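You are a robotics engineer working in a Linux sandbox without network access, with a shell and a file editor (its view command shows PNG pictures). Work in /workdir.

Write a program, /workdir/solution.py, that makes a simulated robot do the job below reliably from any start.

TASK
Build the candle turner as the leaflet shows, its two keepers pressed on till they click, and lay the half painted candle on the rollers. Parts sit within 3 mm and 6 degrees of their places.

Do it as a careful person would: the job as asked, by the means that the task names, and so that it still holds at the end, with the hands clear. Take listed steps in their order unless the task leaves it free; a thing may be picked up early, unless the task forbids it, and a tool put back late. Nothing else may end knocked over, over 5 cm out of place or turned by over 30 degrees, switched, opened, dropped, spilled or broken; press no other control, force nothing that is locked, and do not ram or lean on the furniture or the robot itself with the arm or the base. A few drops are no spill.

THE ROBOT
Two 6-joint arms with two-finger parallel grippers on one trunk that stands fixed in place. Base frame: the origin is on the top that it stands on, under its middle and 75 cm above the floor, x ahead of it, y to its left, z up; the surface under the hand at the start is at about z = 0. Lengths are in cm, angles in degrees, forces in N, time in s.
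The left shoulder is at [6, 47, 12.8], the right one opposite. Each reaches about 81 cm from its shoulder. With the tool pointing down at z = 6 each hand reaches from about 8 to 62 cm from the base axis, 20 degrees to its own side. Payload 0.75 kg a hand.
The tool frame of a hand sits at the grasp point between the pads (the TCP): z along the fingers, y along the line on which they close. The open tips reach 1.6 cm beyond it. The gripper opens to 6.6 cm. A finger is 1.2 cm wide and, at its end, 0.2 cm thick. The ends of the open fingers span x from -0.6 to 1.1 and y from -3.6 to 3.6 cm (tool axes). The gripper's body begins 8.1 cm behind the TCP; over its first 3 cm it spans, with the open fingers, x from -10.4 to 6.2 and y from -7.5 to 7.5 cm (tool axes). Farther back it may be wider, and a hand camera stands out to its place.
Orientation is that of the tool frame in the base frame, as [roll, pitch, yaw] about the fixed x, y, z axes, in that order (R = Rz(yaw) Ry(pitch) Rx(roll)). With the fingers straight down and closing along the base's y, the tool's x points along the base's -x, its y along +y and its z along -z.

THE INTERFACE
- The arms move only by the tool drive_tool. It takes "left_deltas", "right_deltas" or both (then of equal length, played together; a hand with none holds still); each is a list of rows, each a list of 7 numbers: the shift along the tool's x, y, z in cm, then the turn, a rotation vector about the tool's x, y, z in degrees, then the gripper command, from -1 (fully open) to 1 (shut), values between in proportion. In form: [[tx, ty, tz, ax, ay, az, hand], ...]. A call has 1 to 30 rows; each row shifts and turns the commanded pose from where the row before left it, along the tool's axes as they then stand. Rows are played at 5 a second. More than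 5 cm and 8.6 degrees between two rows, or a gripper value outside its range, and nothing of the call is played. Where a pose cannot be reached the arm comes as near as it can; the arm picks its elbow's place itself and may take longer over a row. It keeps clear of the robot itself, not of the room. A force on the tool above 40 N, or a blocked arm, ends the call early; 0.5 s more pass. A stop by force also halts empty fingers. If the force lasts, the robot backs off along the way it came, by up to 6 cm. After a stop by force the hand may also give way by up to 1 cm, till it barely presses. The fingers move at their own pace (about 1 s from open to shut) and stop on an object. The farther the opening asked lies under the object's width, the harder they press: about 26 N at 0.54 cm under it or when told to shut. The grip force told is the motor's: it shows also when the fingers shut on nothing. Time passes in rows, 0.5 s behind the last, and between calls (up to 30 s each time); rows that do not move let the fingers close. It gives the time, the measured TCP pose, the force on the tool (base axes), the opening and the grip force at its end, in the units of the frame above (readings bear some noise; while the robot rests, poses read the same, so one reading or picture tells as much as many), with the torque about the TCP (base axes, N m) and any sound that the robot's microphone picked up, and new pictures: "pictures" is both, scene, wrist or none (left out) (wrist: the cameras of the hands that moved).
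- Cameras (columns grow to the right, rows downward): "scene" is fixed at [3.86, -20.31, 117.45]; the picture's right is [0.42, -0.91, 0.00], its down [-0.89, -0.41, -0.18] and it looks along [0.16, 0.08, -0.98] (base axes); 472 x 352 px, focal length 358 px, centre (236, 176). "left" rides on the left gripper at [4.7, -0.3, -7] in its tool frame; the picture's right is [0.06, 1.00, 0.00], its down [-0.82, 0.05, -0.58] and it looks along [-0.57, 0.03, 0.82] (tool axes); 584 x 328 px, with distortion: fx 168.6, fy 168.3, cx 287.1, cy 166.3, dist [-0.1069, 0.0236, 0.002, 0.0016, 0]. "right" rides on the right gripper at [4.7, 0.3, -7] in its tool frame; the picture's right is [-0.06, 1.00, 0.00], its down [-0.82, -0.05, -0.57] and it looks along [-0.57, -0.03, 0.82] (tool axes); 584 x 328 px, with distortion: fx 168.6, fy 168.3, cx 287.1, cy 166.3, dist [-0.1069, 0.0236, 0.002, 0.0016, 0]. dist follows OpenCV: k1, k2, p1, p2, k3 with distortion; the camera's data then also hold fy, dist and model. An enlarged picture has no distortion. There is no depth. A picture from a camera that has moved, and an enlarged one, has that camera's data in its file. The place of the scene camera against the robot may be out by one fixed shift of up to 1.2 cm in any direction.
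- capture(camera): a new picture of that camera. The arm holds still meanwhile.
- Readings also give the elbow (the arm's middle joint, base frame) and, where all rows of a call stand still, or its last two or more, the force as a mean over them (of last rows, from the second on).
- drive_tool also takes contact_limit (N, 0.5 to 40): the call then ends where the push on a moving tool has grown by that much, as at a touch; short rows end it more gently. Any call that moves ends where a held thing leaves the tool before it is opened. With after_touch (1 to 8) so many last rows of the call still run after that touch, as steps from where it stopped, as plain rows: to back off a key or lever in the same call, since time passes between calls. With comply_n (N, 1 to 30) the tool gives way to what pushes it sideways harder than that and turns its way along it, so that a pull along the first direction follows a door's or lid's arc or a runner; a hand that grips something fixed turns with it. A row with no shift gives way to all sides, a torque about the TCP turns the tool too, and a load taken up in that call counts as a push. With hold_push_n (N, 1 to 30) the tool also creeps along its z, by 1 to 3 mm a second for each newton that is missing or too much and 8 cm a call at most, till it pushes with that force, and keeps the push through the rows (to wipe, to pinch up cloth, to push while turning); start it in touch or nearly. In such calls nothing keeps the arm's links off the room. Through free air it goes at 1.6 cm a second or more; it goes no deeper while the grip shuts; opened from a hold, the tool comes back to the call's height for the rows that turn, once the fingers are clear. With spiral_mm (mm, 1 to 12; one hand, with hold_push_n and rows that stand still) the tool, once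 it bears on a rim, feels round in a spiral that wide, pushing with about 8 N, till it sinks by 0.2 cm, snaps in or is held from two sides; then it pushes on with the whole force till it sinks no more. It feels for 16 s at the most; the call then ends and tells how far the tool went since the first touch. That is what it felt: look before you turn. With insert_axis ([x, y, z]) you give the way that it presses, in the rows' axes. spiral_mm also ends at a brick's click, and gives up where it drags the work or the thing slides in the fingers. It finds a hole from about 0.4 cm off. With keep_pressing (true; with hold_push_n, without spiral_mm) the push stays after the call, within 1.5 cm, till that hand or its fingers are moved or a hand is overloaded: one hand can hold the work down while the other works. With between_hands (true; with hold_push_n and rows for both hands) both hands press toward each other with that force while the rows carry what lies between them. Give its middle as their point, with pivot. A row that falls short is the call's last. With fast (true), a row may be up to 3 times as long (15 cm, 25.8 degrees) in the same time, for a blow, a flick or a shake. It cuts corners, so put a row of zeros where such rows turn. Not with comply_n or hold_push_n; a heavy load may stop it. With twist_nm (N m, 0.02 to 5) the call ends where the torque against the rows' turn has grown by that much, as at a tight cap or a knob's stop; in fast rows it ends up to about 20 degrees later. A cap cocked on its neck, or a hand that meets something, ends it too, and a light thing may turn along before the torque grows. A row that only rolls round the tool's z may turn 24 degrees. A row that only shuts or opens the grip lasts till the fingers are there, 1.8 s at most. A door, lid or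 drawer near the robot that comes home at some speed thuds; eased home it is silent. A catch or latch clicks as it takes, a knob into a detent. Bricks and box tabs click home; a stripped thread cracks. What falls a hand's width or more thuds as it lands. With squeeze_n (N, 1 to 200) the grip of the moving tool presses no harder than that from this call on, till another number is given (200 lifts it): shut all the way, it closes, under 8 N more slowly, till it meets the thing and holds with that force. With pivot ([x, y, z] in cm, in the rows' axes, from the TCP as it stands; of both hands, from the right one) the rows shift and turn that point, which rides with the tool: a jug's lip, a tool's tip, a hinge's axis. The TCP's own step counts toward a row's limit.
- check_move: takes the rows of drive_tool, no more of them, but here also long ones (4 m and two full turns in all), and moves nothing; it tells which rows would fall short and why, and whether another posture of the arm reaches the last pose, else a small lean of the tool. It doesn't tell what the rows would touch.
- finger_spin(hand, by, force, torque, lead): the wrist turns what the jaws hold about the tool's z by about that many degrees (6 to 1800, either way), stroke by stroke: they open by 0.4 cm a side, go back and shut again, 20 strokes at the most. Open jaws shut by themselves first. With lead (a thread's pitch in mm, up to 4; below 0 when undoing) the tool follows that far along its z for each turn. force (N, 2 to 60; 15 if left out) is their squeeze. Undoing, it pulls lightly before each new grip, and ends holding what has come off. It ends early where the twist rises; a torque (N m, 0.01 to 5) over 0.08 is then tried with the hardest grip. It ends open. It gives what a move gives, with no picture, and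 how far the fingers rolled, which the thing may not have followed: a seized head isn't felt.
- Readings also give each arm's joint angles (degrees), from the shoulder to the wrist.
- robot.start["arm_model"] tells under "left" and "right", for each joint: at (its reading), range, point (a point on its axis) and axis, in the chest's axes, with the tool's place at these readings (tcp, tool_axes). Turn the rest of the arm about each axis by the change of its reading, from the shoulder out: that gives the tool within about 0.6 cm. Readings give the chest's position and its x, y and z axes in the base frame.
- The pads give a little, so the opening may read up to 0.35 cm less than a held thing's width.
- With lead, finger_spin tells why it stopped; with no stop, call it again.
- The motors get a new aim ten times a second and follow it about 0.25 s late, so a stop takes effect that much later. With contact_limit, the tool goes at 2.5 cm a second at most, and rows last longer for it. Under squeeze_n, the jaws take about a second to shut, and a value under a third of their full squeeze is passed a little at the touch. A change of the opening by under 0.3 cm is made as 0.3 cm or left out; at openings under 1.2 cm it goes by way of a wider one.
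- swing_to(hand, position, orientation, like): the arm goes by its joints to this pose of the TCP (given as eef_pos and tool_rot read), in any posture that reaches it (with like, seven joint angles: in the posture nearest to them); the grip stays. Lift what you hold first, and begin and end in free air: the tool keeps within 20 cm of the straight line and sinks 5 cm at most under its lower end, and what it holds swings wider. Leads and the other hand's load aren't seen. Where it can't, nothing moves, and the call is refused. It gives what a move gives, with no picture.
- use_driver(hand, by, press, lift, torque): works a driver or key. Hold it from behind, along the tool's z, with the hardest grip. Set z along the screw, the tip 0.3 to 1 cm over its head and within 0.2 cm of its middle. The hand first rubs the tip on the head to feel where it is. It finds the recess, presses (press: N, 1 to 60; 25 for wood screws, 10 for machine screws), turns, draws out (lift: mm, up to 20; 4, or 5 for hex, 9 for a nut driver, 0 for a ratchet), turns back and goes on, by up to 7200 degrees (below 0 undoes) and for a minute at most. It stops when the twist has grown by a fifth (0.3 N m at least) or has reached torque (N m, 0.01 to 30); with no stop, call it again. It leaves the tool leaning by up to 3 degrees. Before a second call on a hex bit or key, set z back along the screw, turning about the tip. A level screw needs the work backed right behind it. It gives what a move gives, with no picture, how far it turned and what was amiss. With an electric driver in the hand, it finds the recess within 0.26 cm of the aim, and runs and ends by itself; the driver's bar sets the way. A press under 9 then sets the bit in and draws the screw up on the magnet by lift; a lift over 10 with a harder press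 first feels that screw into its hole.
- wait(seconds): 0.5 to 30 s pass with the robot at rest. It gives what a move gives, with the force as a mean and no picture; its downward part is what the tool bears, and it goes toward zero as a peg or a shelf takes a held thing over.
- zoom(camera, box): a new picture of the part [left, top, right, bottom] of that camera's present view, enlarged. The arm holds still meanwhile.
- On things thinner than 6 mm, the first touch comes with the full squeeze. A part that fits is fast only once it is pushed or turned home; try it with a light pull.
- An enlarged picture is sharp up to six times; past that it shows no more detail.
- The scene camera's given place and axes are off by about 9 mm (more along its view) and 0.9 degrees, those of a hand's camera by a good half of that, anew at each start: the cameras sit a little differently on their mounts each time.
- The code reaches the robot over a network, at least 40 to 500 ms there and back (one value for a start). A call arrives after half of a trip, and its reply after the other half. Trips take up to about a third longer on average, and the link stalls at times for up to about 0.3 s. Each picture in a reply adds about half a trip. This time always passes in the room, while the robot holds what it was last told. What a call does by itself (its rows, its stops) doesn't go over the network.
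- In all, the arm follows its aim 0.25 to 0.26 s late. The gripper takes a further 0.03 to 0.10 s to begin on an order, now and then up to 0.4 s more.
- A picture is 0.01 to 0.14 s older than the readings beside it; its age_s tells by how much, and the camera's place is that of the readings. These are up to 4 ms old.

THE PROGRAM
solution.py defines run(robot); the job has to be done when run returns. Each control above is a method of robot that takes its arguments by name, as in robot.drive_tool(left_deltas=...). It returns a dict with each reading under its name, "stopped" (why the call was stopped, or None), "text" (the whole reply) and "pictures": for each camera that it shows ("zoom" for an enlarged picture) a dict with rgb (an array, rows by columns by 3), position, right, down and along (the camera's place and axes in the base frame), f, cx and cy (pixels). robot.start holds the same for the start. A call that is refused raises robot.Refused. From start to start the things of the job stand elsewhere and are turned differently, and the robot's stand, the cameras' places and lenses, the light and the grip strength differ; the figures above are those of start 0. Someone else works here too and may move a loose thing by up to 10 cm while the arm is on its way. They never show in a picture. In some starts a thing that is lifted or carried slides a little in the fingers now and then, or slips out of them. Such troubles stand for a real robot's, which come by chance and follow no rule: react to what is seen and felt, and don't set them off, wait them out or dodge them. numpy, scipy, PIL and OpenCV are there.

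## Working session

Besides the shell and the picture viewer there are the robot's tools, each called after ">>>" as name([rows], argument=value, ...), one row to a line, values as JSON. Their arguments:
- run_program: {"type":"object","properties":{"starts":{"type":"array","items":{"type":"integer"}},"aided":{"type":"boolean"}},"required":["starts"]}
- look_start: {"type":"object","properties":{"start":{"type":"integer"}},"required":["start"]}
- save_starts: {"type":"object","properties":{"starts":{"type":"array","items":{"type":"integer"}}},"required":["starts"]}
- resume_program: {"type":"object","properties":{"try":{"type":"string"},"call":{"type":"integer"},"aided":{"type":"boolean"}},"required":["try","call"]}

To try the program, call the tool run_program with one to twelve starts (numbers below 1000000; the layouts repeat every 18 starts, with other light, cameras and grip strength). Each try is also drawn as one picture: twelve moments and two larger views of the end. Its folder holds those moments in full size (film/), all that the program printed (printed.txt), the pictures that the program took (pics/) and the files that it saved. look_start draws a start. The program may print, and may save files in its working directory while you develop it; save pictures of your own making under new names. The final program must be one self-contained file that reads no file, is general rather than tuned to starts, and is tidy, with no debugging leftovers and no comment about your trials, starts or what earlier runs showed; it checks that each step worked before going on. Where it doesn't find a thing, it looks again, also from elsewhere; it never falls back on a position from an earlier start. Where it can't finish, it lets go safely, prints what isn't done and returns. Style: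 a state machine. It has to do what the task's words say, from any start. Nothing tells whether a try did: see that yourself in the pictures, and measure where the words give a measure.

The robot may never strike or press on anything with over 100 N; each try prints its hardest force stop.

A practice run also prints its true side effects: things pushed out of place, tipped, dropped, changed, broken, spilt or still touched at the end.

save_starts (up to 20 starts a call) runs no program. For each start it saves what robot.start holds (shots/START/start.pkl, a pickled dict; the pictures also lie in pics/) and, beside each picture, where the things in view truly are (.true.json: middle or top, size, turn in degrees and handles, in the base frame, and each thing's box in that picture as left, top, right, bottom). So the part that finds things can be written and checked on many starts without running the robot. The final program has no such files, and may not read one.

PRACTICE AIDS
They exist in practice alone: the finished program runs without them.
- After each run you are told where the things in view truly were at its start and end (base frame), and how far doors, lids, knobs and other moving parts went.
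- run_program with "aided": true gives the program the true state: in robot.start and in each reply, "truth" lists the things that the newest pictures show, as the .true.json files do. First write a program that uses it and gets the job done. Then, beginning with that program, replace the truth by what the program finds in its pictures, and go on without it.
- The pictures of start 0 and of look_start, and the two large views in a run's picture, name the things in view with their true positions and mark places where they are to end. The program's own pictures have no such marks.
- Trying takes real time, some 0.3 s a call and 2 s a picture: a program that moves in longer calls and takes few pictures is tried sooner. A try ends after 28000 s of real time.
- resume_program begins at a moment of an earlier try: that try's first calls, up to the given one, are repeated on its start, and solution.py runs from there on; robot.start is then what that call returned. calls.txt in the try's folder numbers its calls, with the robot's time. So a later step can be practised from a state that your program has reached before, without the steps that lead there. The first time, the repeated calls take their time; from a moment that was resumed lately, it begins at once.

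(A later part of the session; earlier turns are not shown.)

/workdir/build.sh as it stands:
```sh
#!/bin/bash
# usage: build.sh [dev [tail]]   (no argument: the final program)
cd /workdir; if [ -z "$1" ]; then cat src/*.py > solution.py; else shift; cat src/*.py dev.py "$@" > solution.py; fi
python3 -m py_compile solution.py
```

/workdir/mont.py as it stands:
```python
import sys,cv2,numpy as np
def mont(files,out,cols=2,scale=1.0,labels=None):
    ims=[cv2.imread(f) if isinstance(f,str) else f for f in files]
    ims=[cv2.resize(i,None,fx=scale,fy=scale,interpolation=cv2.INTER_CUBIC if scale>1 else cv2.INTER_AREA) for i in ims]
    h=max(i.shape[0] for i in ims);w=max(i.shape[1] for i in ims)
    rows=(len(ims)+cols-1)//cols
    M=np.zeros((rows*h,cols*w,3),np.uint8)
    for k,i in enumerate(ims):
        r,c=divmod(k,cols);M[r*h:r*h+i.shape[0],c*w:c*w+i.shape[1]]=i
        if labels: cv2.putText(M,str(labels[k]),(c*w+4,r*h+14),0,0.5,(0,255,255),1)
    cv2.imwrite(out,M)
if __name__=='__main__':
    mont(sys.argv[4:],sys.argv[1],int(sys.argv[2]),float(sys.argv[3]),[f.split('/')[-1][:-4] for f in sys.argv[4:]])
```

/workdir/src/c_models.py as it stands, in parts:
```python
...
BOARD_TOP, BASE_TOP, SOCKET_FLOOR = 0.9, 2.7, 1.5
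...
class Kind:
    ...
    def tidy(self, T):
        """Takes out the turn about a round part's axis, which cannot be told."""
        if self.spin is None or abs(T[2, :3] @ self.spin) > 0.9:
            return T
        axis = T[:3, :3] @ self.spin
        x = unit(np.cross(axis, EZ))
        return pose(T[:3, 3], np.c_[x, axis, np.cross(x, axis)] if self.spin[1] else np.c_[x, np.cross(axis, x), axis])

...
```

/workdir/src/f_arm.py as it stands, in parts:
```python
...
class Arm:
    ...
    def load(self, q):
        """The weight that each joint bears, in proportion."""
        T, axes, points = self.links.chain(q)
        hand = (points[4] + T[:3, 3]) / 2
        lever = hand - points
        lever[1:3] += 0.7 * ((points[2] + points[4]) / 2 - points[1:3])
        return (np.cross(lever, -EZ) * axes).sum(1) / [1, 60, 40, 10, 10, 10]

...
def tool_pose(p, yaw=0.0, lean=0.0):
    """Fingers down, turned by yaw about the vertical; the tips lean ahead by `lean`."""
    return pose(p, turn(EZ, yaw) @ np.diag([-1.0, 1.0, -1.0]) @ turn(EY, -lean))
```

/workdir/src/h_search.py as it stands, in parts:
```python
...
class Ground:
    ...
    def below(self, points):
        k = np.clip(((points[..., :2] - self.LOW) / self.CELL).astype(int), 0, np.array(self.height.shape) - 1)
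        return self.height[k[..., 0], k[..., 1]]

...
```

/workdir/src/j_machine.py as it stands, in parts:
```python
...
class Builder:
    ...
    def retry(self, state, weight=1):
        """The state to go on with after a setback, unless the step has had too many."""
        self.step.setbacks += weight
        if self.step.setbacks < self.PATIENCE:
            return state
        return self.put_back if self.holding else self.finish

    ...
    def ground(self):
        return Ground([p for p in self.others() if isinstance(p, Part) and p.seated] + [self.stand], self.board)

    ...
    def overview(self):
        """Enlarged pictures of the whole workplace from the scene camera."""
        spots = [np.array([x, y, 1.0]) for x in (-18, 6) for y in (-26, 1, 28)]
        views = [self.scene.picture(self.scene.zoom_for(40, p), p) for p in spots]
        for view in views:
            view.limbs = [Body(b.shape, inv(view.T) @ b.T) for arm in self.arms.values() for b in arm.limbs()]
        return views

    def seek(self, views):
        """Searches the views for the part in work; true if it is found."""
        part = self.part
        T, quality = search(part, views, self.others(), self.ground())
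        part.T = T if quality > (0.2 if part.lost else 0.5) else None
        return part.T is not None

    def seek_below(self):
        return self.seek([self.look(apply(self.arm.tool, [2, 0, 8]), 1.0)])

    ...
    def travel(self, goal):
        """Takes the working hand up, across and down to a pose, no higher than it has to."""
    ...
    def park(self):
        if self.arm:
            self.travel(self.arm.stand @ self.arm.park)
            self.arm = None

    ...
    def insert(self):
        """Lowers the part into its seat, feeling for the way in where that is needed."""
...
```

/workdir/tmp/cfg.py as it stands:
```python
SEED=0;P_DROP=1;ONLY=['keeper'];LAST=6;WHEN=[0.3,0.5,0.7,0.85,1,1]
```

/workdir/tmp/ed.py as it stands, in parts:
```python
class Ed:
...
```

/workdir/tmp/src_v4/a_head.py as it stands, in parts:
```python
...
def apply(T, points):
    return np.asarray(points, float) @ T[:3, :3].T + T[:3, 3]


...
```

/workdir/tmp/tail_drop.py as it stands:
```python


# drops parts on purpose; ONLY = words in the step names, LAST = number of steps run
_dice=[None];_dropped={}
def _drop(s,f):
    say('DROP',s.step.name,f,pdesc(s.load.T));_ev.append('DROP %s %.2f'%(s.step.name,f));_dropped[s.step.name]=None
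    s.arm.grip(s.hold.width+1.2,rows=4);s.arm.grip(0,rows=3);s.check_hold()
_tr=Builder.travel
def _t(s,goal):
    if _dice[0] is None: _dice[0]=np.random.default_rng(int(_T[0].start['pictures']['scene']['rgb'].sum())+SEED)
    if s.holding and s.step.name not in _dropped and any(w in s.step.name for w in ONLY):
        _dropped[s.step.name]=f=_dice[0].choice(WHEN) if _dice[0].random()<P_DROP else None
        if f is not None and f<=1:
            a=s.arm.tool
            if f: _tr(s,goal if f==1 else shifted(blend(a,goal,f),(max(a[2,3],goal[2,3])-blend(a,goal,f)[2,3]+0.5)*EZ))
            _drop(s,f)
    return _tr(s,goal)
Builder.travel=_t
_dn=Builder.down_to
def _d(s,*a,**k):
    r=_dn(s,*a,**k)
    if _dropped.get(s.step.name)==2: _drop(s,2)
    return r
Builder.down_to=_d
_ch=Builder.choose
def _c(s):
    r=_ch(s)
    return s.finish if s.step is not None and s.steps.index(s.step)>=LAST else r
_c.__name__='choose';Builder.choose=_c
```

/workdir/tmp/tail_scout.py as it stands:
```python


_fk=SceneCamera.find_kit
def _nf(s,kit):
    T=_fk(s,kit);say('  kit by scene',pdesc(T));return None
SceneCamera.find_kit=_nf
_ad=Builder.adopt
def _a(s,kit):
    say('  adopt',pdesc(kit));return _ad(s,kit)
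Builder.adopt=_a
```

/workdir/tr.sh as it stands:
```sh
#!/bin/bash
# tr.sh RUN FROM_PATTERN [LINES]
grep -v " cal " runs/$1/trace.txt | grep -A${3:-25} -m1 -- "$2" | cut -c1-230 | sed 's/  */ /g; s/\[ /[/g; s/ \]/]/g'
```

```bash
cd /workdir && grep -n -E "DROP|== |search|plan|heard|refine|!" runs/028_start131/trace.txt | sed -n '/prepare right keeper/,$p' | cut -c1-170 | sed 's/  */ /g; s/\[ /[/g; s/ \]/]/g' | head -34; python3 - <<'EOF'
import pickle
log=pickle.load(open('/workdir/runs/028_start131/log.pkl','rb'))[0]
last=None
for i,l in enumerate(log):
    if isinstance(l[2],dict) and l[2].get('truth'):
        tr=l[2]['truth'];tr=tr if isinstance(tr,list) else tr['things']
        for t in tr:
            if 'candle' in t['name'] and t['centre']!=last: print(i,t['centre'],t['yaw']);last=t['centre']
EOF
```

```text
288:170 260 == prepare right keeper 
289:170 260 plan right [-1.59 -22.29 0.9] r[0. -0. 54.] tilt 0 w1.6 open 3.4 seat
290:170 260 == approach right keeper 
293:172 263 refine 0.04 [-0.07 0.29 -0.] [-0. 0.1 -1.1] [-1.66 -22. 0.9] r[-0. -0. 52.] ERR [-2.76 1.6 0.] z[-0. 0.] tilt 0
295:173 265 == find right keeper 
297:174 265 search axle keeper 1.21 [1.06 -23.6 0.9] r[-0. 0. 56.] ERR [-0.04 -0. -0.] z[-0. 0.] tilt 0
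298:174 265 == choose right keeper 
299:174 265 == prepare right keeper 
300:174 265 plan right [1.06 -23.6 0.9] r[-0. 0. 56.] tilt 0 w1.6 open 3.4 seat
301:174 265 == approach right keeper 
304:176 266 refine 0.94 [0.07 0.01 -0.06] [-1.5 -1.7 0.2] [1.15 -23.61 0.84] r[-2. -1. 56.] ERR [0.03 0.01 -0.07] z[-0.1 -0.] tilt 0
307:178 268 refine 0.70 [-0.03 -0.01 0.06] [1.4 1.8 0.2] [1.09 -23.6 0.9] r[-0. 0. 56.] ERR [-0. -0. -0.] z[-0. 0.] tilt 0
309:179 270 == grasp right keeper 
312:181 274 == bring right keeper 
314:182 278 DROP right keeper 1.0 [1.56 -11.55 10.34] r[-0. -0. -0.]
317:184 282 == recover right keeper 
320:186 285 == find right keeper 
322:187 285 search axle keeper 2.40 [-1.66 -16.18 0.9] r[-0. -0. 121.] ERR [0.04 0.02 -0.] z[-0. 0.] tilt 0
323:187 285 == choose right keeper 
324:187 285 == prepare right keeper 
325:187 285 plan right [-1.66 -16.18 0.9] r[-0. -0. 121.] tilt 0 w1.6 open 3.4 seat
326:187 285 == approach right keeper 
329:189 294 refine 0.63 [-0.03 -0.03 -0.] [-0.2 -0.1 1.] [-1.68 -16.21 0.9] r[-0. 0. 122.] ERR [0.01 -0.01 -0.] z[-0. 0.] tilt 0
332:191 296 refine 0.79 [0.03 0.01 0.] [0.1 0.1 -0.6] [-1.66 -16.2 0.9] r[-0. 0. 121.] ERR [0.04 -0. -0.] z[-0. 0.] tilt 0
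334:192 298 == grasp right keeper 
337:194 301 == bring right keeper 
344:197 311 == line_up right keeper 
350:201 314 == insert right keeper 
354:205 320 ! heard: snap
360:209 326 == check right keeper 
364:210 326 == choose right keeper 
365:210 326 == prepare left keeper 
366:210 326 plan left [12.28 28.57 0.9] r[0. -0. 75.] tilt 0 w1.6 open 3.4 [-13. 14. 0.9] r[0. 0. 120.]
367:210 326 == approach left keeper 
0 [34.0, -36.1, 2.8] 0.0
192 [35.6, -36.2, 4.2] -149.0
193 [35.6, -36.1, 3.6] -157.0
```

```bash
cd /workdir && awk '$1>=186 && $1<=195' runs/028_start131/trace.txt | cut -c1-200 | sed 's/  */ /g; s/\[ /[/g; s/ \]/]/g'; grep -E "search half" runs/028_start131/trace.txt; python3 mont.py tmp/m.png 2 1 runs/028_start131/ov189_refine.jpg runs/028_start131/ov191_refine.jpg
```

```text
186 285 move r [1.9 -11.6 17.4] [0.03 -0.01 -0.03] [-0. 0.1 -0.1] w6.59 [2. 1. -6.]
186 285 == find right keeper 
187 285 cal 0.83 369 [0.02 0.03 -0.01] [-0. -0. 0.] 
187 285 search axle keeper 2.40 [-1.66 -16.18 0.9] r[-0. -0. 121.] ERR [0.04 0.02 -0.] z[-0. 0.] tilt 0
187 285 == choose right keeper 
187 285 == prepare right keeper 
187 285 plan right [-1.66 -16.18 0.9] r[-0. -0. 121.] tilt 0 w1.6 open 3.4 seat
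187 285 == approach right keeper 
188 294 move r [-1.8 -15.9 10.2] [0.05 -0.05 0.06] [-0. 0.1 0.1] w6.59 [9. 5. 0.]
189 294 cal 0.65 337 [-0.01 -0.01 0.03] [0. 0. -0.] 
189 294 refine 0.63 [-0.03 -0.03 -0.] [-0.2 -0.1 1.] [-1.68 -16.21 0.9] r[-0. 0. 122.] ERR [0.01 -0.01 -0.] z[-0. 0.] tilt 0
190 296 move r [-1.9 -15.9 5.7] [0.03 -0.04 0.12] [-0.1 -0.1 0.3] w3.39 [2. 1. 5.]
191 296 cal 0.70 377 [-0.01 -0.01 -0.02] [-0. 0. -0.] 
191 296 refine 0.79 [0.03 0.01 0.] [0.1 0.1 -0.6] [-1.66 -16.2 0.9] r[-0. 0. 121.] ERR [0.04 -0. -0.] z[-0. 0.] tilt 0
192 298 move r [-1.6 -15.8 3.3] [0.22 0.07 0.25] [0.1 -0.5 -0.1] w3.36 [3. 2. 7.]
192 298 == grasp right keeper 
193 300 grip w1.54 33.3
194 301 move r [-1.9 -16. 5.6] [0.04 0. 0.08] [0.1 -0.1 0.] w1.54 [0. 0. -7.]
194 301 == bring right keeper 
195 308 move r [1.8 -11.5 12.5] [-0.07 0.05 0.1] [0.1 0.1 0.3] w1.54 [-7. -6. -2.]
 18   20   search half painted candle 1.93 [ -7.06 -22.91   3.71] r[-4.  0. -4.]  ERR [-3.06  1.69  0.91] z[0.5 1.1] tilt 90
```

View /workdir/tmp/m.png

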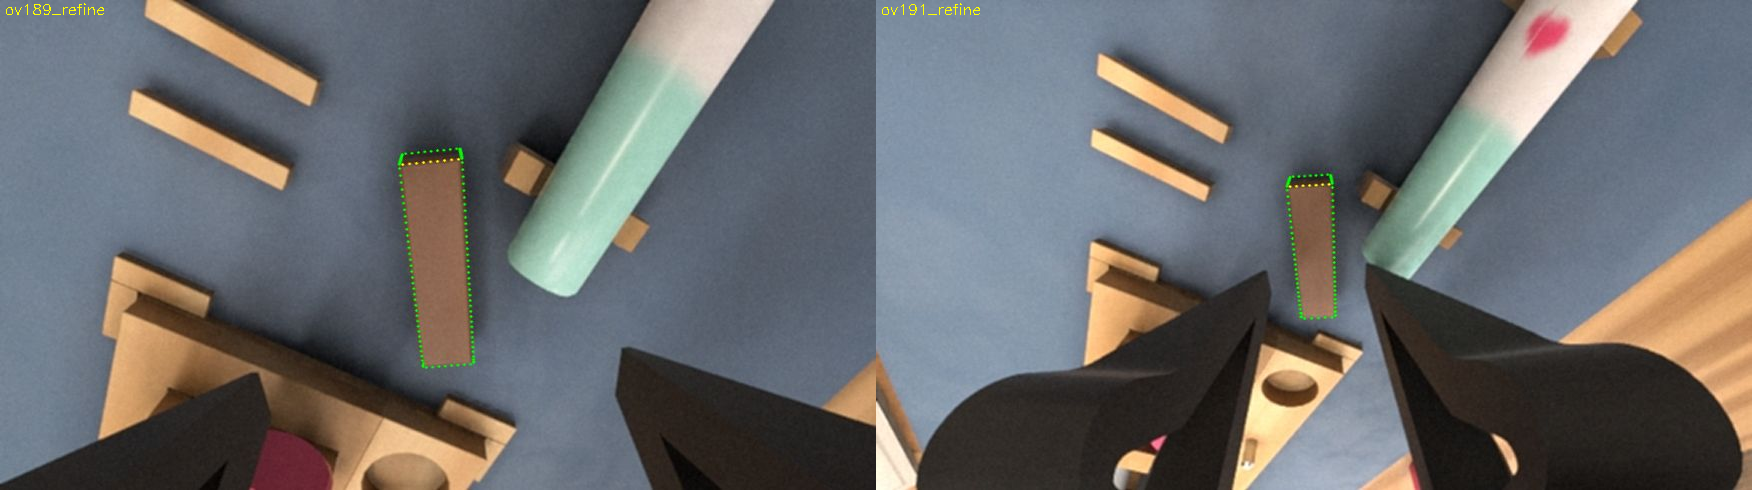

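```bash
cd /workdir && cat > tmp/e1.py <<'EOF'
import sys;sys.path.insert(0,'tmp')
from ed import Ed
with Ed('src/g_scene.py') as r:
    r('''        if fit.found < 0.3:
            return None
''','''        self.frame.sure = fit.found > 0.3
        if not self.frame.sure:
            return None
''')
with Ed('src/h_search.py') as r:
    r('''        fit.T = kind.tidy(fit.move @ T)
        return fit
''','''        fit.T = kind.tidy(fit.move @ T)
        points = apply(fit.T, kind.points)
        if np.percentile(np.minimum(ground.below(points), BOARD_TOP) - points[:, 2], 95) > 0.5:
            fit.found = fit.merit = 0.0
        return fit
''')
with Ed('src/j_machine.py') as r:
    r('''        """Enlarged pictures of the whole workplace from the scene camera."""
        spots = [np.array([x, y, 1.0]) for x in (-18, 6) for y in (-26, 1, 28)]
''','''        """Enlarged pictures of the whole workplace from the scene camera, if that has made out the kit."""
        spots = [np.array([x, y, 1.0]) for x in (-18, 6) for y in (-26, 1, 28) if self.scene.frame.sure]
''')
    r('''                self.scene.frame.T = arm.stand @ self.scene.given
                self.travel(arm.stand @ arm.park)
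''','')
    r('''        self.park()
        if self.seek(self.overview()):
            return self.choose
''','''        if self.scene.frame.sure and len(part.misses) < 4:
            self.park()
            if self.seek(self.overview()):
                return self.choose
''')
    r('''            self.part.misses.append(self.part.centre)
            self.arms["right"].barred = []
            return self.retry(self.find, 2)
''','''            spot, reach = self.part.centre, self.part.shape.size + 2
            self.part.misses.append(spot)
            self.arms["right"].barred = []
            for p in self.parts:
                if not p.seated and p.T is not None and np.linalg.norm(p.centre - spot) < reach + p.shape.size:
                    p.T = None
            return self.retry(self.choose, 2)
''')
    r('''        """Decides how to take the part and where to."""''','''        """Decides how to take the part and where to; without a way, it and its neighbours are sought anew."""''')
    r('''                self.travel(tool_pose((x, y, 20), 0, 5))
                if self.seek_below():
                    return self.choose
''','''                self.travel(tool_pose((x, y, 20), 0, 5))
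                if self.seek_below():
                    return self.choose
''')
EOF
python3 tmp/e1.py; sed -n '/def choose/,/def approach/p' src/j_machine.py
```

```text
    def choose(self):
        """Takes up the first step that is still open, once all parts have been looked for."""
        self.step = next((s for s in self.steps if s.part is None), None)
        if self.step is None:
            return self.finish
        home = self.step.seat[:3, 3] * [1, 3, 1]
        loose = sorted((p for p in self.parts if p.kind is self.step.kind and not p.seated),
                       key=lambda p: np.inf if p.T is None else np.linalg.norm(p.centre - home))
        self.part = next((p for p in self.parts if p.T is None and not p.lost), loose[0])
        return self.find if self.part.T is None else self.prepare

    def find(self):
        """Looks for the part: from where the hand is, from the scene camera, then from several places."""
        part = self.part
        part.T = None
        if self.arm and self.seek_below():
            return self.choose
        if self.scene.frame.sure and len(part.misses) < 4:
            self.park()
            if self.seek(self.overview()):
                return self.choose
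        for side, spots in (("right", [(-2, -24), (-4, 0), (-20, -8)]), ("left", [(-4, 26), (-20, 24)])):
            self.use(self.arms[side])
            for x, y in spots:
                self.travel(tool_pose((x, y, 20), 0, 5))
                if self.seek_below():
                    return self.choose
        part.misses, part.tumbled, part.lost = [], True, True
        return self.retry(self.choose, 4)

    def prepare(self):
        """Decides how to take the part and where to; without a way, it and its neighbours are sought anew."""
        way = plan(self.step, self.part.T, self.arms, self.others())
        if way is None:
            spot, reach = self.part.centre, self.part.shape.size + 2
            self.part.misses.append(spot)
            self.arms["right"].barred = []
            for p in self.parts:
                if not p.seated and p.T is not None and np.linalg.norm(p.centre - spot) < reach + p.shape.size:
                    p.T = None
            return self.retry(self.choose, 2)
        self.hold, self.target, self.final = way
        self.seat = self.target
        return self.approach

    def approach(self):
```

```bash
cd /workdir && ./build.sh dev tmp/tail_scout.py
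```

```text
(no output)
```

>>> run_program(starts=[128,129,130,131], aided=true)

```text
start 128: the program ran to its end; ended at 429 s after 269 calls; force stops 0; side effects: none; picture: runs/029_start128/film.png
truly, at the start (base frame, cm): end post middle [43.0, 6.0, 4.4], turned -90.0 degrees; end post middle [43.0, -29.0, 4.4], turned -90.0 degrees; plain roller middle [34.1, 12.5, 3.0], turned 180.0 degrees; drive roller middle [28.0, 12.1, 3.0], turned 2.0 degrees; hand rest middle [11.3, -2.5, 1.5], turned 123.0 degrees; half painted candle middle [33.9, -36.1, 2.8], turned 0.0 degrees; lacquer pot middle [26.0, -2.9, 2.7], turned -64.0 degrees; axle keeper middle [45.9, 19.6, 1.7], turned 121.0 degrees; axle keeper middle [41.4, -41.4, 1.7], turned 93.0 degrees; turner base middle [38.0, -11.5, 2.6], turned -90.0 degrees; turner kit board middle [38.5, -11.5, 1.5], turned -90.0 degrees; turner leaflet middle [67.0, -11.5, 13.3], turned -90.0 degrees
truly, at the end (base frame, cm): end post middle [39.5, -2.9, 5.0], turned 90.0 degrees; end post middle [39.5, -20.0, 5.0], turned -90.0 degrees; plain roller middle [40.6, -11.5, 6.6], turned 180.0 degrees; drive roller middle [38.4, -12.4, 6.6], turned 0.0 degrees; hand rest middle [34.0, -9.0, 4.2], turned -90.0 degrees; half painted candle middle [39.5, -11.7, 8.2], turned 0.0 degrees; lacquer pot middle [34.0, -20.3, 3.3], turned -111.0 degrees; axle keeper middle [39.5, -2.9, 8.5], turned 90.0 degrees; axle keeper middle [39.5, -20.0, 8.5], turned 90.0 degrees; tea towel middle [42.2, 50.0, 0.3], its own corners [[53.6, 66.7, 0.1], [53.1, 66.5, 0.3], [53.2, 65.8, 0.4], [53.2, 65.4, 0.6]], 26% lying open
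retries []

start 129: the program ran to its end; ended at 530 s after 305 calls; force stops 0; side effects: none; picture: runs/029_start129/film.png
truly, at the start (base frame, cm): end post middle [43.0, 6.0, 4.4], turned -90.0 degrees; end post middle [43.0, -29.0, 4.4], turned -90.0 degrees; plain roller middle [34.1, 12.5, 3.0], turned 180.0 degrees; drive roller middle [27.9, 12.1, 3.0], turned 0.0 degrees; hand rest middle [19.6, -12.2, 2.2], turned 49.0 degrees; half painted candle middle [33.9, -36.1, 2.8], turned 0.0 degrees; lacquer pot middle [15.8, -29.0, 1.8], turned 124.0 degrees; axle keeper middle [39.5, 14.9, 1.7], turned 95.0 degrees; axle keeper middle [48.3, -40.9, 1.7], turned 49.0 degrees; turner base middle [38.0, -11.5, 2.6], turned -90.0 degrees; turner kit board middle [38.5, -11.5, 1.5], turned -90.0 degrees; turner leaflet middle [67.0, -11.5, 13.3], turned -90.0 degrees
truly, at the end (base frame, cm): end post middle [39.4, -20.0, 5.0], turned 90.0 degrees; end post middle [39.4, -3.0, 5.0], turned -90.0 degrees; plain roller middle [40.6, -11.5, 6.6], turned -180.0 degrees; drive roller middle [38.3, -12.4, 6.6], turned 0.0 degrees; hand rest middle [34.0, -8.9, 4.2], turned 90.0 degrees; half painted candle middle [39.4, -11.7, 8.2], turned 0.0 degrees; lacquer pot middle [33.9, -20.3, 3.3], turned 79.0 degrees; axle keeper middle [39.4, -3.0, 8.5], turned -90.0 degrees; axle keeper middle [39.4, -20.0, 8.5], turned 90.0 degrees; tea towel middle [42.2, 50.0, 0.3], its own corners [[53.6, 66.7, 0.1], [53.1, 66.5, 0.3], [53.2, 65.8, 0.4], [53.2, 65.4, 0.6]], 26% lying open
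retries ['right post:choose', 'left post:find']

start 130: the program ran to its end; ended at 470 s after 275 calls; force stops 0; side effects: none; picture: runs/029_start130/film.png
truly, at the start (base frame, cm): end post middle [43.0, 1.0, 4.4], turned -90.0 degrees; end post middle [43.0, -34.0, 4.4], turned -90.0 degrees; plain roller middle [34.0, 7.5, 3.0], turned -180.0 degrees; drive roller middle [28.0, 7.1, 3.0], turned 2.0 degrees; hand rest middle [24.0, -19.7, 2.4], turned -135.0 degrees; half painted candle middle [34.0, -41.1, 2.8], turned 0.0 degrees; lacquer pot middle [23.3, -4.3, 2.7], turned -70.0 degrees; axle keeper middle [41.2, 10.7, 1.7], turned 139.0 degrees; axle keeper middle [52.5, -40.6, 1.7], turned 160.0 degrees; turner base middle [38.0, -16.5, 2.6], turned -90.0 degrees; turner kit board middle [38.5, -16.5, 1.5], turned -90.0 degrees; turner leaflet middle [67.0, -16.5, 13.3], turned -90.0 degrees; lantern kit board middle [57.5, -16.5, 66.2], turned -90.0 degrees
truly, at the end (base frame, cm): end post middle [39.5, -8.0, 5.0], turned -90.0 degrees; end post middle [39.5, -25.0, 5.0], turned -90.0 degrees; plain roller middle [40.6, -16.5, 6.6], turned -180.0 degrees; drive roller middle [38.4, -17.4, 6.6], turned 0.0 degrees; hand rest middle [33.9, -13.9, 4.2], turned -90.0 degrees; half painted candle middle [39.5, -17.0, 8.2], turned 0.0 degrees; lacquer pot middle [34.0, -25.3, 3.3], turned -115.0 degrees; axle keeper middle [39.5, -8.0, 8.5], turned 90.0 degrees; axle keeper middle [39.5, -25.0, 8.5], turned 90.0 degrees; tea towel middle [42.2, 45.0, 0.3], its own corners [[53.6, 61.7, 0.1], [53.1, 61.5, 0.3], [53.2, 60.9, 0.4], [53.2, 60.4, 0.6]], 26% lying open; turner base middle [38.0, -16.5, 2.6], turned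 -90.0 degrees
retries ['left keeper:find', 'left keeper:find', 'hand rest:bring']

start 131: the program ran to its end; ended at 473 s after 313 calls; force stops 0; side effects: none; picture: runs/029_start131/film.png
truly, at the start (base frame, cm): end post middle [43.0, 6.0, 4.4], turned -90.0 degrees; end post middle [43.0, -29.0, 4.4], turned -90.0 degrees; plain roller middle [34.0, 12.5, 3.0], turned -180.0 degrees; drive roller middle [28.0, 12.1, 3.0], turned 2.0 degrees; hand rest middle [14.9, -0.1, 1.5], turned 99.0 degrees; half painted candle middle [34.0, -36.1, 2.8], turned 0.0 degrees; lacquer pot middle [17.9, -13.7, 1.8], turned -153.0 degrees; axle keeper middle [50.1, 15.3, 1.7], turned -12.0 degrees; axle keeper middle [39.1, -35.1, 1.7], turned -34.0 degrees; turner base middle [38.0, -11.5, 2.6], turned -90.0 degrees; turner kit board middle [38.5, -11.5, 1.5], turned -90.0 degrees; turner leaflet middle [66.9, -11.3, 13.3], turned -90.0 degrees
truly, at the end (base frame, cm): end post middle [39.4, -3.1, 5.0], turned 90.0 degrees; end post middle [39.5, -20.0, 5.0], turned -90.0 degrees; plain roller middle [40.6, -11.6, 6.6], turned -180.0 degrees; drive roller middle [38.4, -12.5, 6.6], turned -180.0 degrees; hand rest middle [34.0, -9.0, 4.2], turned 90.0 degrees; half painted candle middle [39.5, -11.8, 8.2], turned 0.0 degrees; lacquer pot middle [33.9, -20.4, 3.3], turned 153.0 degrees; axle keeper middle [39.4, -3.1, 8.5], turned 90.0 degrees; axle keeper middle [39.5, -20.0, 8.5], turned -90.0 degrees; tea towel middle [42.1, 50.0, 0.3], its own corners [[53.6, 66.7, 0.1], [53.1, 66.5, 0.3], [53.2, 65.9, 0.4], [53.2, 65.4, 0.6]], 26% lying open
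retries ['right post:find', 'right keeper:find', 'left keeper:find']
```

```bash
cd /workdir && ./build.sh dev tmp/tail_drop.py tmp/cfg.py; rm -rf tmp/src_v5; cp -r src tmp/src_v5
```

```text
(no output)
```

>>> run_program(starts=[123,128,129,135,136,137,138,139], aided=true)

```text
start 123: the program ran to its end; ended at 433 s after 254 calls; force stops 0; side effects: none; picture: runs/030_start123/film.png
truly, at the start (base frame, cm): end post middle [43.0, 6.0, 4.4], turned -90.0 degrees; end post middle [43.0, -29.0, 4.4], turned -90.0 degrees; plain roller middle [34.0, 12.5, 3.0], turned -180.0 degrees; drive roller middle [28.0, 12.1, 3.0], turned 180.0 degrees; hand rest middle [19.9, -11.9, 2.2], turned -132.0 degrees; half painted candle middle [34.0, -36.1, 2.8], turned 0.0 degrees; lacquer pot middle [10.7, -19.5, 1.8], turned 88.0 degrees; axle keeper middle [42.4, 18.4, 1.7], turned 41.0 degrees; axle keeper middle [51.0, -35.0, 1.7], turned 130.0 degrees; turner base middle [38.0, -11.5, 2.6], turned -90.0 degrees; turner kit board middle [38.5, -11.5, 1.5], turned -90.0 degrees; turner leaflet middle [67.0, -11.5, 13.3], turned -90.0 degrees
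truly, at the end (base frame, cm): end post middle [39.5, -3.0, 5.0], turned 90.0 degrees; end post middle [39.5, -20.0, 5.0], turned -90.0 degrees; plain roller middle [40.6, -11.6, 6.6], turned -180.0 degrees; drive roller middle [38.4, -12.2, 6.6], turned 180.0 degrees; hand rest middle [19.9, -11.9, 2.2], turned -132.0 degrees; half painted candle middle [34.0, -36.1, 2.8], turned 0.0 degrees; lacquer pot middle [10.7, -19.5, 1.8], turned 88.0 degrees; axle keeper middle [39.5, -3.0, 8.5], turned 90.0 degrees; axle keeper middle [39.5, -20.0, 8.5], turned -90.0 degrees; tea towel middle [42.1, 50.0, 0.3], its own corners [[53.6, 66.7, 0.1], [53.1, 66.5, 0.3], [53.2, 65.9, 0.4], [53.2, 65.4, 0.6]], 26% lying open
Not done: hand rest
Not done: lacquer pot
Not done: candle
retries ['left post:bring', 'DROP right keeper 0.85', 'right keeper:find', 'right keeper:find', 'right keeper:bring', 'DROP left keeper 0.70', 'left keeper:find', 'left keeper:prepare', 'left keeper:bring']

start 128: the program ran to its end; ended at 395 s after 229 calls; force stops 0; side effects: none; picture: runs/030_start128/film.png
truly, at the start (base frame, cm): end post middle [43.0, 6.0, 4.4], turned -90.0 degrees; end post middle [43.0, -29.0, 4.4], turned -90.0 degrees; plain roller middle [34.1, 12.5, 3.0], turned 180.0 degrees; drive roller middle [28.0, 12.1, 3.0], turned 2.0 degrees; hand rest middle [11.3, -2.5, 1.5], turned 123.0 degrees; half painted candle middle [33.9, -36.1, 2.8], turned 0.0 degrees; lacquer pot middle [26.0, -2.9, 2.7], turned -64.0 degrees; axle keeper middle [45.9, 19.6, 1.7], turned 121.0 degrees; axle keeper middle [41.4, -41.4, 1.7], turned 93.0 degrees; turner base middle [38.0, -11.5, 2.6], turned -90.0 degrees; turner kit board middle [38.5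, -11.5, 1.5], turned -90.0 degrees; turner leaflet middle [67.0, -11.5, 13.3], turned -90.0 degrees
truly, at the end (base frame, cm): end post middle [39.5, -2.9, 5.0], turned 91.0 degrees; end post middle [39.6, -20.0, 5.0], turned -90.0 degrees; plain roller middle [40.7, -11.4, 6.6], turned -180.0 degrees; drive roller middle [38.5, -12.2, 6.6], turned 0.0 degrees; hand rest middle [11.3, -2.5, 1.5], turned 123.0 degrees; half painted candle middle [33.9, -36.1, 2.8], turned 0.0 degrees; lacquer pot middle [26.0, -2.9, 2.7], turned -64.0 degrees; axle keeper middle [39.5, -2.9, 8.5], turned -90.0 degrees; axle keeper middle [39.6, -20.0, 8.5], turned -90.0 degrees; tea towel middle [42.2, 50.0, 0.3], its own corners [[53.6, 66.7, 0.1], [53.1, 66.5, 0.3], [53.2, 65.8, 0.4], [53.2, 65.4, 0.6]], 26% lying open
Not done: hand rest
Not done: lacquer pot
Not done: candle
retries ['DROP right keeper 0.85', 'right keeper:find', 'DROP left keeper 0.30', 'left keeper:find']

start 129: the program ran to its end; ended at 510 s after 280 calls; force stops 0; side effects: none; picture: runs/030_start129/film.png
truly, at the start (base frame, cm): end post middle [43.0, 6.0, 4.4], turned -90.0 degrees; end post middle [43.0, -29.0, 4.4], turned -90.0 degrees; plain roller middle [34.1, 12.5, 3.0], turned 180.0 degrees; drive roller middle [27.9, 12.1, 3.0], turned 0.0 degrees; hand rest middle [19.6, -12.2, 2.2], turned 49.0 degrees; half painted candle middle [33.9, -36.1, 2.8], turned 0.0 degrees; lacquer pot middle [15.8, -29.0, 1.8], turned 124.0 degrees; axle keeper middle [39.5, 14.9, 1.7], turned 95.0 degrees; axle keeper middle [48.3, -40.9, 1.7], turned 49.0 degrees; turner base middle [38.0, -11.5, 2.6], turned -90.0 degrees; turner kit board middle [38.5, -11.5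, 1.5], turned -90.0 degrees; turner leaflet middle [67.0, -11.5, 13.3], turned -90.0 degrees
truly, at the end (base frame, cm): end post middle [39.5, -3.0, 5.0], turned 90.0 degrees; end post middle [39.5, -20.0, 5.0], turned -90.0 degrees; plain roller middle [40.6, -11.6, 6.6], turned 180.0 degrees; drive roller middle [38.4, -12.5, 6.6], turned 0.0 degrees; hand rest middle [19.6, -12.2, 2.2], turned 49.0 degrees; half painted candle middle [33.9, -36.1, 2.8], turned 0.0 degrees; lacquer pot middle [15.8, -29.0, 1.8], turned 124.0 degrees; axle keeper middle [39.5, -2.9, 8.5], turned -90.0 degrees; axle keeper middle [39.5, -20.0, 8.5], turned -90.0 degrees; tea towel middle [42.2, 50.0, 0.3], its own corners [[53.6, 66.7, 0.1], [53.1, 66.5, 0.3], [53.2, 65.8, 0.4], [53.2, 65.4, 0.6]], 26% lying open
Not done: hand rest
Not done: lacquer pot
Not done: candle
retries ['drive roller:bring', 'drive roller:bring', 'drive roller:bring', 'drive roller:put_back', 'DROP right keeper 1.00', 'right keeper:find', 'right keeper:find', 'right keeper:bring', 'DROP left keeper 1.00', 'left keeper:find']

start 135: the program ran to its end; ended at 446 s after 277 calls; force stops 0; side effects: none; picture: runs/030_start135/film.png
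truly, at the start (base frame, cm): end post middle [43.0, 6.0, 4.4], turned -90.0 degrees; end post middle [43.0, -29.0, 4.4], turned -90.0 degrees; plain roller middle [34.1, 12.5, 3.0], turned 180.0 degrees; drive roller middle [28.0, 12.1, 3.0], turned 2.0 degrees; hand rest middle [15.0, -14.3, 1.5], turned -106.0 degrees; half painted candle middle [33.9, -36.1, 2.8], turned 0.0 degrees; lacquer pot middle [22.1, -26.9, 2.7], turned 142.0 degrees; axle keeper middle [40.0, 15.8, 1.7], turned 50.0 degrees; axle keeper middle [41.8, -34.2, 1.7], turned 47.0 degrees; turner base middle [38.0, -11.5, 2.6], turned -90.0 degrees; turner kit board middle [38.5, -11.5, 1.5], turned -90.0 degrees; turner leaflet middle [67.0, -11.5, 13.3], turned -90.0 degrees
truly, at the end (base frame, cm): end post middle [39.5, -3.0, 5.0], turned 90.0 degrees; end post middle [39.5, -20.0, 5.0], turned -90.0 degrees; plain roller middle [40.6, -11.6, 6.6], turned -180.0 degrees; drive roller middle [38.4, -12.4, 6.6], turned 0.0 degrees; hand rest middle [15.0, -14.3, 1.5], turned -106.0 degrees; half painted candle middle [33.9, -36.1, 2.8], turned 0.0 degrees; lacquer pot middle [22.1, -26.9, 2.7], turned 142.0 degrees; axle keeper middle [39.5, -3.0, 8.5], turned -90.0 degrees; axle keeper middle [39.5, -20.0, 8.5], turned -90.0 degrees; tea towel middle [42.2, 50.0, 0.3], its own corners [[53.6, 66.7, 0.1], [53.1, 66.5, 0.3], [53.2, 65.8, 0.4], [53.2, 65.4, 0.6]], 26% lying open
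Not done: hand rest
Not done: lacquer pot
Not done: candle
retries ['plain roller:bring', 'DROP right keeper 1.00', 'right keeper:find', 'right keeper:find', 'DROP left keeper 0.30', 'left keeper:find', 'left keeper:bring']

start 136: the program ran to its end; ended at 423 s after 253 calls; force stops 0; side effects: none; picture: runs/030_start136/film.png
truly, at the start (base frame, cm): end post middle [43.0, 6.0, 4.4], turned -90.0 degrees; end post middle [43.0, -29.0, 4.4], turned -90.0 degrees; plain roller middle [34.1, 12.5, 3.0], turned 180.0 degrees; drive roller middle [28.0, 12.1, 3.0], turned 2.0 degrees; hand rest middle [17.5, 4.2, 2.1], turned -20.0 degrees; half painted candle middle [33.9, -36.1, 2.8], turned 0.0 degrees; lacquer pot middle [23.9, -19.7, 2.7], turned -84.0 degrees; axle keeper middle [40.5, 22.7, 1.7], turned -96.0 degrees; axle keeper middle [40.7, -40.8, 1.7], turned -17.0 degrees; turner base middle [38.0, -11.5, 2.6], turned -90.0 degrees; turner kit board middle [38.5, -11.5, 1.5], turned -90.0 degrees; turner leaflet middle [67.0, -11.5, 13.3], turned -90.0 degrees
truly, at the end (base frame, cm): end post middle [39.5, -3.0, 5.0], turned 90.0 degrees; end post middle [39.5, -20.0, 5.0], turned -90.0 degrees; plain roller middle [40.6, -11.5, 6.6], turned -180.0 degrees; drive roller middle [38.4, -12.3, 6.6], turned -180.0 degrees; hand rest middle [17.5, 4.2, 2.1], turned -20.0 degrees; half painted candle middle [33.9, -36.1, 2.8], turned 0.0 degrees; lacquer pot middle [23.9, -19.7, 2.7], turned -84.0 degrees; axle keeper middle [39.5, -3.0, 8.5], turned -90.0 degrees; axle keeper middle [39.5, -20.0, 8.5], turned -90.0 degrees; tea towel middle [42.2, 50.0, 0.3], its own corners [[53.6, 66.7, 0.1], [53.1, 66.5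, 0.3], [53.2, 65.8, 0.4], [53.2, 65.4, 0.6]], 26% lying open
Not done: hand rest
Not done: lacquer pot
Not done: candle
retries ['plain roller:bring', 'DROP right keeper 0.85', 'right keeper:find', 'DROP left keeper 0.50', 'left keeper:find']

start 137: the program ran to its end; ended at 447 s after 254 calls; force stops 0; side effects: none; picture: runs/030_start137/film.png
truly, at the start (base frame, cm): end post middle [43.0, 6.0, 4.4], turned -90.0 degrees; end post middle [43.0, -29.0, 4.4], turned -90.0 degrees; plain roller middle [34.0, 12.5, 3.0], turned -180.0 degrees; drive roller middle [28.0, 12.1, 3.0], turned 2.0 degrees; hand rest middle [21.7, -8.9, 2.4], turned -100.0 degrees; half painted candle middle [34.0, -36.1, 2.8], turned 0.0 degrees; lacquer pot middle [33.5, -26.2, 2.7], turned 90.0 degrees; axle keeper middle [39.3, 13.0, 1.7], turned 18.0 degrees; axle keeper middle [48.8, -40.2, 1.7], turned 28.0 degrees; turner base middle [38.0, -11.5, 2.6], turned -90.0 degrees; turner kit board middle [38.5, -11.5, 1.5], turned -90.0 degrees; turner leaflet middle [67.0, -11.5, 13.3], turned -90.0 degrees
truly, at the end (base frame, cm): end post middle [39.5, -3.0, 5.0], turned -90.0 degrees; end post middle [39.5, -20.0, 5.0], turned -90.0 degrees; plain roller middle [40.6, -11.6, 6.6], turned -180.0 degrees; drive roller middle [38.4, -12.4, 6.6], turned 180.0 degrees; hand rest middle [21.7, -8.9, 2.4], turned -100.0 degrees; half painted candle middle [34.0, -36.1, 2.8], turned 0.0 degrees; lacquer pot middle [33.5, -26.2, 2.7], turned 90.0 degrees; axle keeper middle [39.5, -3.1, 8.5], turned -90.0 degrees; axle keeper middle [39.5, -20.0, 8.5], turned 90.0 degrees; tea towel middle [42.1, 50.0, 0.3], its own corners [[53.6, 66.7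, 0.1], [53.1, 66.5, 0.3], [53.2, 65.9, 0.4], [53.2, 65.4, 0.6]], 26% lying open
Not done: hand rest
Not done: lacquer pot
Not done: candle
retries ['left post:bring', 'left post:bring', 'DROP right keeper 0.70', 'right keeper:find', 'left keeper:find', 'DROP left keeper 1.00', 'left keeper:find']

start 138: the program ran to its end; ended at 386 s after 234 calls; force stops 0; side effects: none; picture: runs/030_start138/film.png
truly, at the start (base frame, cm): end post middle [43.0, 6.0, 4.4], turned -90.0 degrees; end post middle [43.0, -29.0, 4.4], turned -90.0 degrees; plain roller middle [34.0, 12.5, 3.0], turned -180.0 degrees; drive roller middle [28.0, 12.1, 3.0], turned 2.0 degrees; hand rest middle [17.2, -10.6, 1.5], turned -84.0 degrees; half painted candle middle [34.0, -36.1, 2.8], turned 0.0 degrees; lacquer pot middle [17.5, -36.7, 1.5], turned -95.0 degrees; axle keeper middle [49.4, 16.2, 1.7], turned -136.0 degrees; axle keeper middle [50.3, -39.9, 1.7], turned 159.0 degrees; turner base middle [38.0, -11.5, 2.6], turned -90.0 degrees; turner kit board middle [38.5, -11.5, 1.5], turned -90.0 degrees; turner leaflet middle [67.0, -11.5, 13.3], turned -90.0 degrees
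truly, at the end (base frame, cm): end post middle [39.5, -3.0, 5.0], turned 90.0 degrees; end post middle [39.5, -20.0, 5.0], turned -90.0 degrees; plain roller middle [40.6, -11.5, 6.6], turned 0.0 degrees; drive roller middle [38.4, -12.4, 6.6], turned 0.0 degrees; hand rest middle [17.2, -10.6, 1.5], turned -84.0 degrees; half painted candle middle [34.0, -36.1, 2.8], turned 0.0 degrees; lacquer pot middle [17.5, -36.7, 1.5], turned -95.0 degrees; axle keeper middle [39.5, -3.0, 8.5], turned 90.0 degrees; axle keeper middle [39.5, -20.0, 8.5], turned 90.0 degrees; tea towel middle [42.1, 50.0, 0.3], its own corners [[53.6, 66.7, 0.1], [53.1, 66.5, 0.3], [53.2, 65.9, 0.4], [53.2, 65.4, 0.6]], 26% lying open
Not done: hand rest
Not done: lacquer pot
Not done: candle
retries ['DROP right keeper 0.50', 'right keeper:find', 'right keeper:prepare', 'right keeper:bring', 'DROP left keeper 1.00', 'left keeper:find']

start 139: the program ran to its end; ended at 361 s after 222 calls; force stops 0; side effects: none; picture: runs/030_start139/film.png
truly, at the start (base frame, cm): end post middle [43.0, 1.0, 4.4], turned -90.0 degrees; end post middle [43.0, -34.0, 4.4], turned -90.0 degrees; plain roller middle [34.0, 7.5, 3.0], turned -180.0 degrees; drive roller middle [28.0, 7.1, 3.0], turned 2.0 degrees; hand rest middle [15.7, -0.6, 1.5], turned 50.0 degrees; half painted candle middle [34.0, -41.1, 2.8], turned 0.0 degrees; lacquer pot middle [30.0, -40.6, 2.7], turned 178.0 degrees; axle keeper middle [44.1, 18.0, 1.7], turned -176.0 degrees; axle keeper middle [47.5, -42.7, 1.7], turned -103.0 degrees; turner base middle [38.0, -16.5, 2.6], turned -90.0 degrees; turner kit board middle [38.5, -16.5, 1.5], turned -90.0 degrees; turner leaflet middle [67.0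, -16.5, 13.3], turned -90.0 degrees
truly, at the end (base frame, cm): end post middle [39.5, -8.0, 5.0], turned -90.0 degrees; end post middle [39.5, -25.0, 5.0], turned -90.0 degrees; plain roller middle [40.6, -16.5, 6.6], turned 180.0 degrees; drive roller middle [38.4, -17.3, 6.6], turned 180.0 degrees; hand rest middle [15.7, -0.6, 1.5], turned 50.0 degrees; half painted candle middle [34.0, -41.1, 2.8], turned 0.0 degrees; lacquer pot middle [30.0, -40.6, 2.7], turned 178.0 degrees; axle keeper middle [39.5, -8.0, 8.5], turned 90.0 degrees; axle keeper middle [39.5, -25.0, 8.5], turned -90.0 degrees; tea towel middle [42.2, 45.0, 0.3], its own corners [[53.6, 61.7, 0.1], [53.1, 61.5, 0.3], [53.2, 60.9, 0.4], [53.2, 60.4, 0.6]], 26% lying open; turner base middle [38.0, -16.5, 2.6], turned -90.0 degrees
Not done: hand rest
Not done: lacquer pot
Not done: candle
retries ['right post:bring', 'DROP right keeper 0.30', 'right keeper:find', 'right keeper:bring', 'DROP left keeper 0.50', 'left keeper:find']
```

```bash
cd /workdir; ./tr.sh 030_start129 "== bring drive" 48
```

```text
 96 177 == bring drive roller 
 97 181 move r [0.4 -2.2 13.8] [-0.03 0.06 0.07] [-0.3 0.2 0.] w1.71 [9. 8. -1.]
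 98 183 move r [0.4 -2.2 11.1] [0. 0.07 -0.01] [-0.3 0.3 0.] w1.71 [1. 0. 2.]
 99 183 load 0.67 [0. -0.02 0.] [-0. -0. -0.] vs target [0.04 0.04 3.43] [-0.2 0.3 -0.1] ERR [0.05 0.05 -0.03] z[0.1 -0.1] tilt 90
 99 183 base 0.79 [0. -0.02 0.] [0. -0. 0.]
100 185 move r [0.4 -2.3 10.] [-0.02 -0.03 -0.02] [-0. 0.1 0.1] w1.71 [1. 0. 3.]
100 185 == line_up drive roller 
101 185 load 0.68 [0. -0. 0.] [-0. -0. -0.] vs target [-0.03 -0.09 2.43] [0. -0. -0.] ERR [-0.02 0.08 -0.01] z[0.1 -0.1] tilt 90
101 185 base 0.86 [-0. -0.02 -0.] [0. -0. 0.]
102 188 move r [0.2 -2.3 9.5] [-0.12 -0.02 -0.1] [0.1 -0.2 -0.2] w1.71 [2. 1. 2.]
102 188 == insert drive roller 
103 190 move r [0.4 -2.2 8.6] [0.04 0.03 -0.04] [0.2 -0.2 0.1] w1.71 [0. 2. 4.]
104 191 move r [0.4 -2.2 8.2] [0.03 0.03 0.02] [0.2 -0. -0.1] w1.71 [2. 0. 3.]
105 193 move r [0.4 -2.4 7.7] [-0.01 -0.09 0.06] [0.1 0.1 -0.2] w1.71 [0. 1. 3.]
106 193 load 0.72 [0.16 0.01 0.56] [0. -3.5 0.1] vs target [-0.01 -0.08 -0.36] [3.5 0. -0.3] ERR [-0.02 0.1 -0.56] z[-1. -0.7] tilt 90
106 193 miss 0.08 -0.41 3.5 fit 0.00 ERR [-0.02 0.1 -0.56] z[-1. -0.7] tilt 90
106 193 == back_off drive roller 
107 196 move r [0.4 -2.4 10.4] [0.08 -0.04 0.03] [-0.2 0. -0.] w1.71 [2. 1. -6.]
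107 196 == bring drive roller tries 1
108 198 move r [0.3 -2.2 14.9] [-0.05 -0.03 0.08] [0. -0.1 -0.2] w1.71 [-8. -7. -3.]
109 200 move r [0.3 -2.3 11.5] [-0.09 -0.07 -0.12] [-0.1 -0.1 0.1] w1.71 [2. -0. 3.]
110 200 load 0.68 [-0.17 -0.02 -0.16] [-0.1 1.7 -0.3] vs target [-0.07 0.02 3.5] [-1.8 -0.1 0.3] ERR [0.02 0.2 -0.33] z[0.6 -0.7] tilt 87
110 200 base 0.80 [-0. -0.01 -0.] [0. -0. 0.]
111 203 move r [0.4 -2.3 10.4] [-0.01 0.04 -0.09] [-0.2 0.2 0.1] w1.71 [1. 1. 2.]
111 203 == line_up drive roller tries 1
112 203 load 0.66 [-0. -0.01 -0.] [-0. 0. -0.] vs target [0. 0. 2.4] [-0.1 0.2 -0.] ERR [0.1 0.19 -0.35] z[0.1 -0.7] tilt 88
112 203 base 0.80 [-0. -0.01 -0.] [0. -0. 0.]
113 206 move r [0.4 -2.4 10.1] [0.05 -0.03 0.09] [0. 0.1 0.] w1.71 [0. 0. 4.]
113 206 == insert drive roller tries 1
114 208 move r [0.3 -2.4 9.] [-0.01 -0.07 0.03] [0.2 -0.2 -0.] w1.71 [1. 1. 2.]
115 209 move r [0.4 -2.4 8.7] [0.03 -0.02 0.1] [0.1 -0.2 0.] w1.71 [1. 1. 4.]
116 211 move r [0.4 -2.3 8.4] [0.04 0.09 0.36] [0.4 -0.5 0.1] w1.71 [-2. -1. 6.]
117 211 load 0.64 [-0.02 -0.01 -0.07] [0. 3. 0.1] vs target [0.05 0.06 0.43] [-2.5 -0.6 -0.1] ERR [0.05 0.15 -0.28] z[0.7 -0.7] tilt 86
117 211 miss 0.08 0.47 2.5 fit 0.24 ERR [0.04 0.15 -0.28] z[0.7 -0.7] tilt 86
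117 211 == back_off drive roller tries 1
118 214 move r [0.3 -2.2 10.3] [-0.1 0.06 0.02] [0.1 0.2 0.3] w1.71 [1. 2. -6.]
118 214 == bring drive roller tries 2
119 215 move r [0.5 -2.4 13.3] [0.12 0.02 0.] [-0.3 -0.3 -0.] w1.71 [10. 7. -1.]
120 216 move r [0.3 -2.3 11.4] [-0.05 0.08 0.04] [0.3 0.2 0.1] w1.71 [1. 2. 4.]
121 216 load 0.61 [-0. -0. -0.] [-0. 0. -0.] vs target [-0.08 0.02 3.47] [0.3 0.2 0.1] ERR [0.03 0.22 -0.27] z[0.1 -0.7] tilt 89
121 216 base 0.79 [-0. -0.02 0.] [0. 0. 0.]
122 219 move r [0.3 -2.5 10.4] [-0.08 -0.06 -0.01] [0. 0.4 -0.1] w1.71 [2. 0. 4.]
122 219 == line_up drive roller tries 2
123 219 load 0.64 [-0. 0. -0.] [-0. 0. -0.] vs target [-0.08 -0.09 2.43] [0. 0.3 -0.2] ERR [0.02 0.18 -0.32] z[0.1 -0.7] tilt 88
123 219 base 0.84 [-0. -0.01 -0.] [0. -0. 0.]
124 222 move r [0.3 -2.4 9.8] [0. 0.04 -0.1] [-0.1 0.2 -0.2] w1.71 [1. -1. 4.]
124 222 == insert drive roller tries 2
125 224 move r [0.3 -2.5 8.9] [-0.04 -0.05 0.02] [0.1 -0.1 0.1] w1.71 [1. 1. 3.]
126 225 move r [0.4 -2.4 8.7] [0.05 0.01 0.16] [0.2 -0.4 -0.1] w1.71 [-0. -0. 6.]
```

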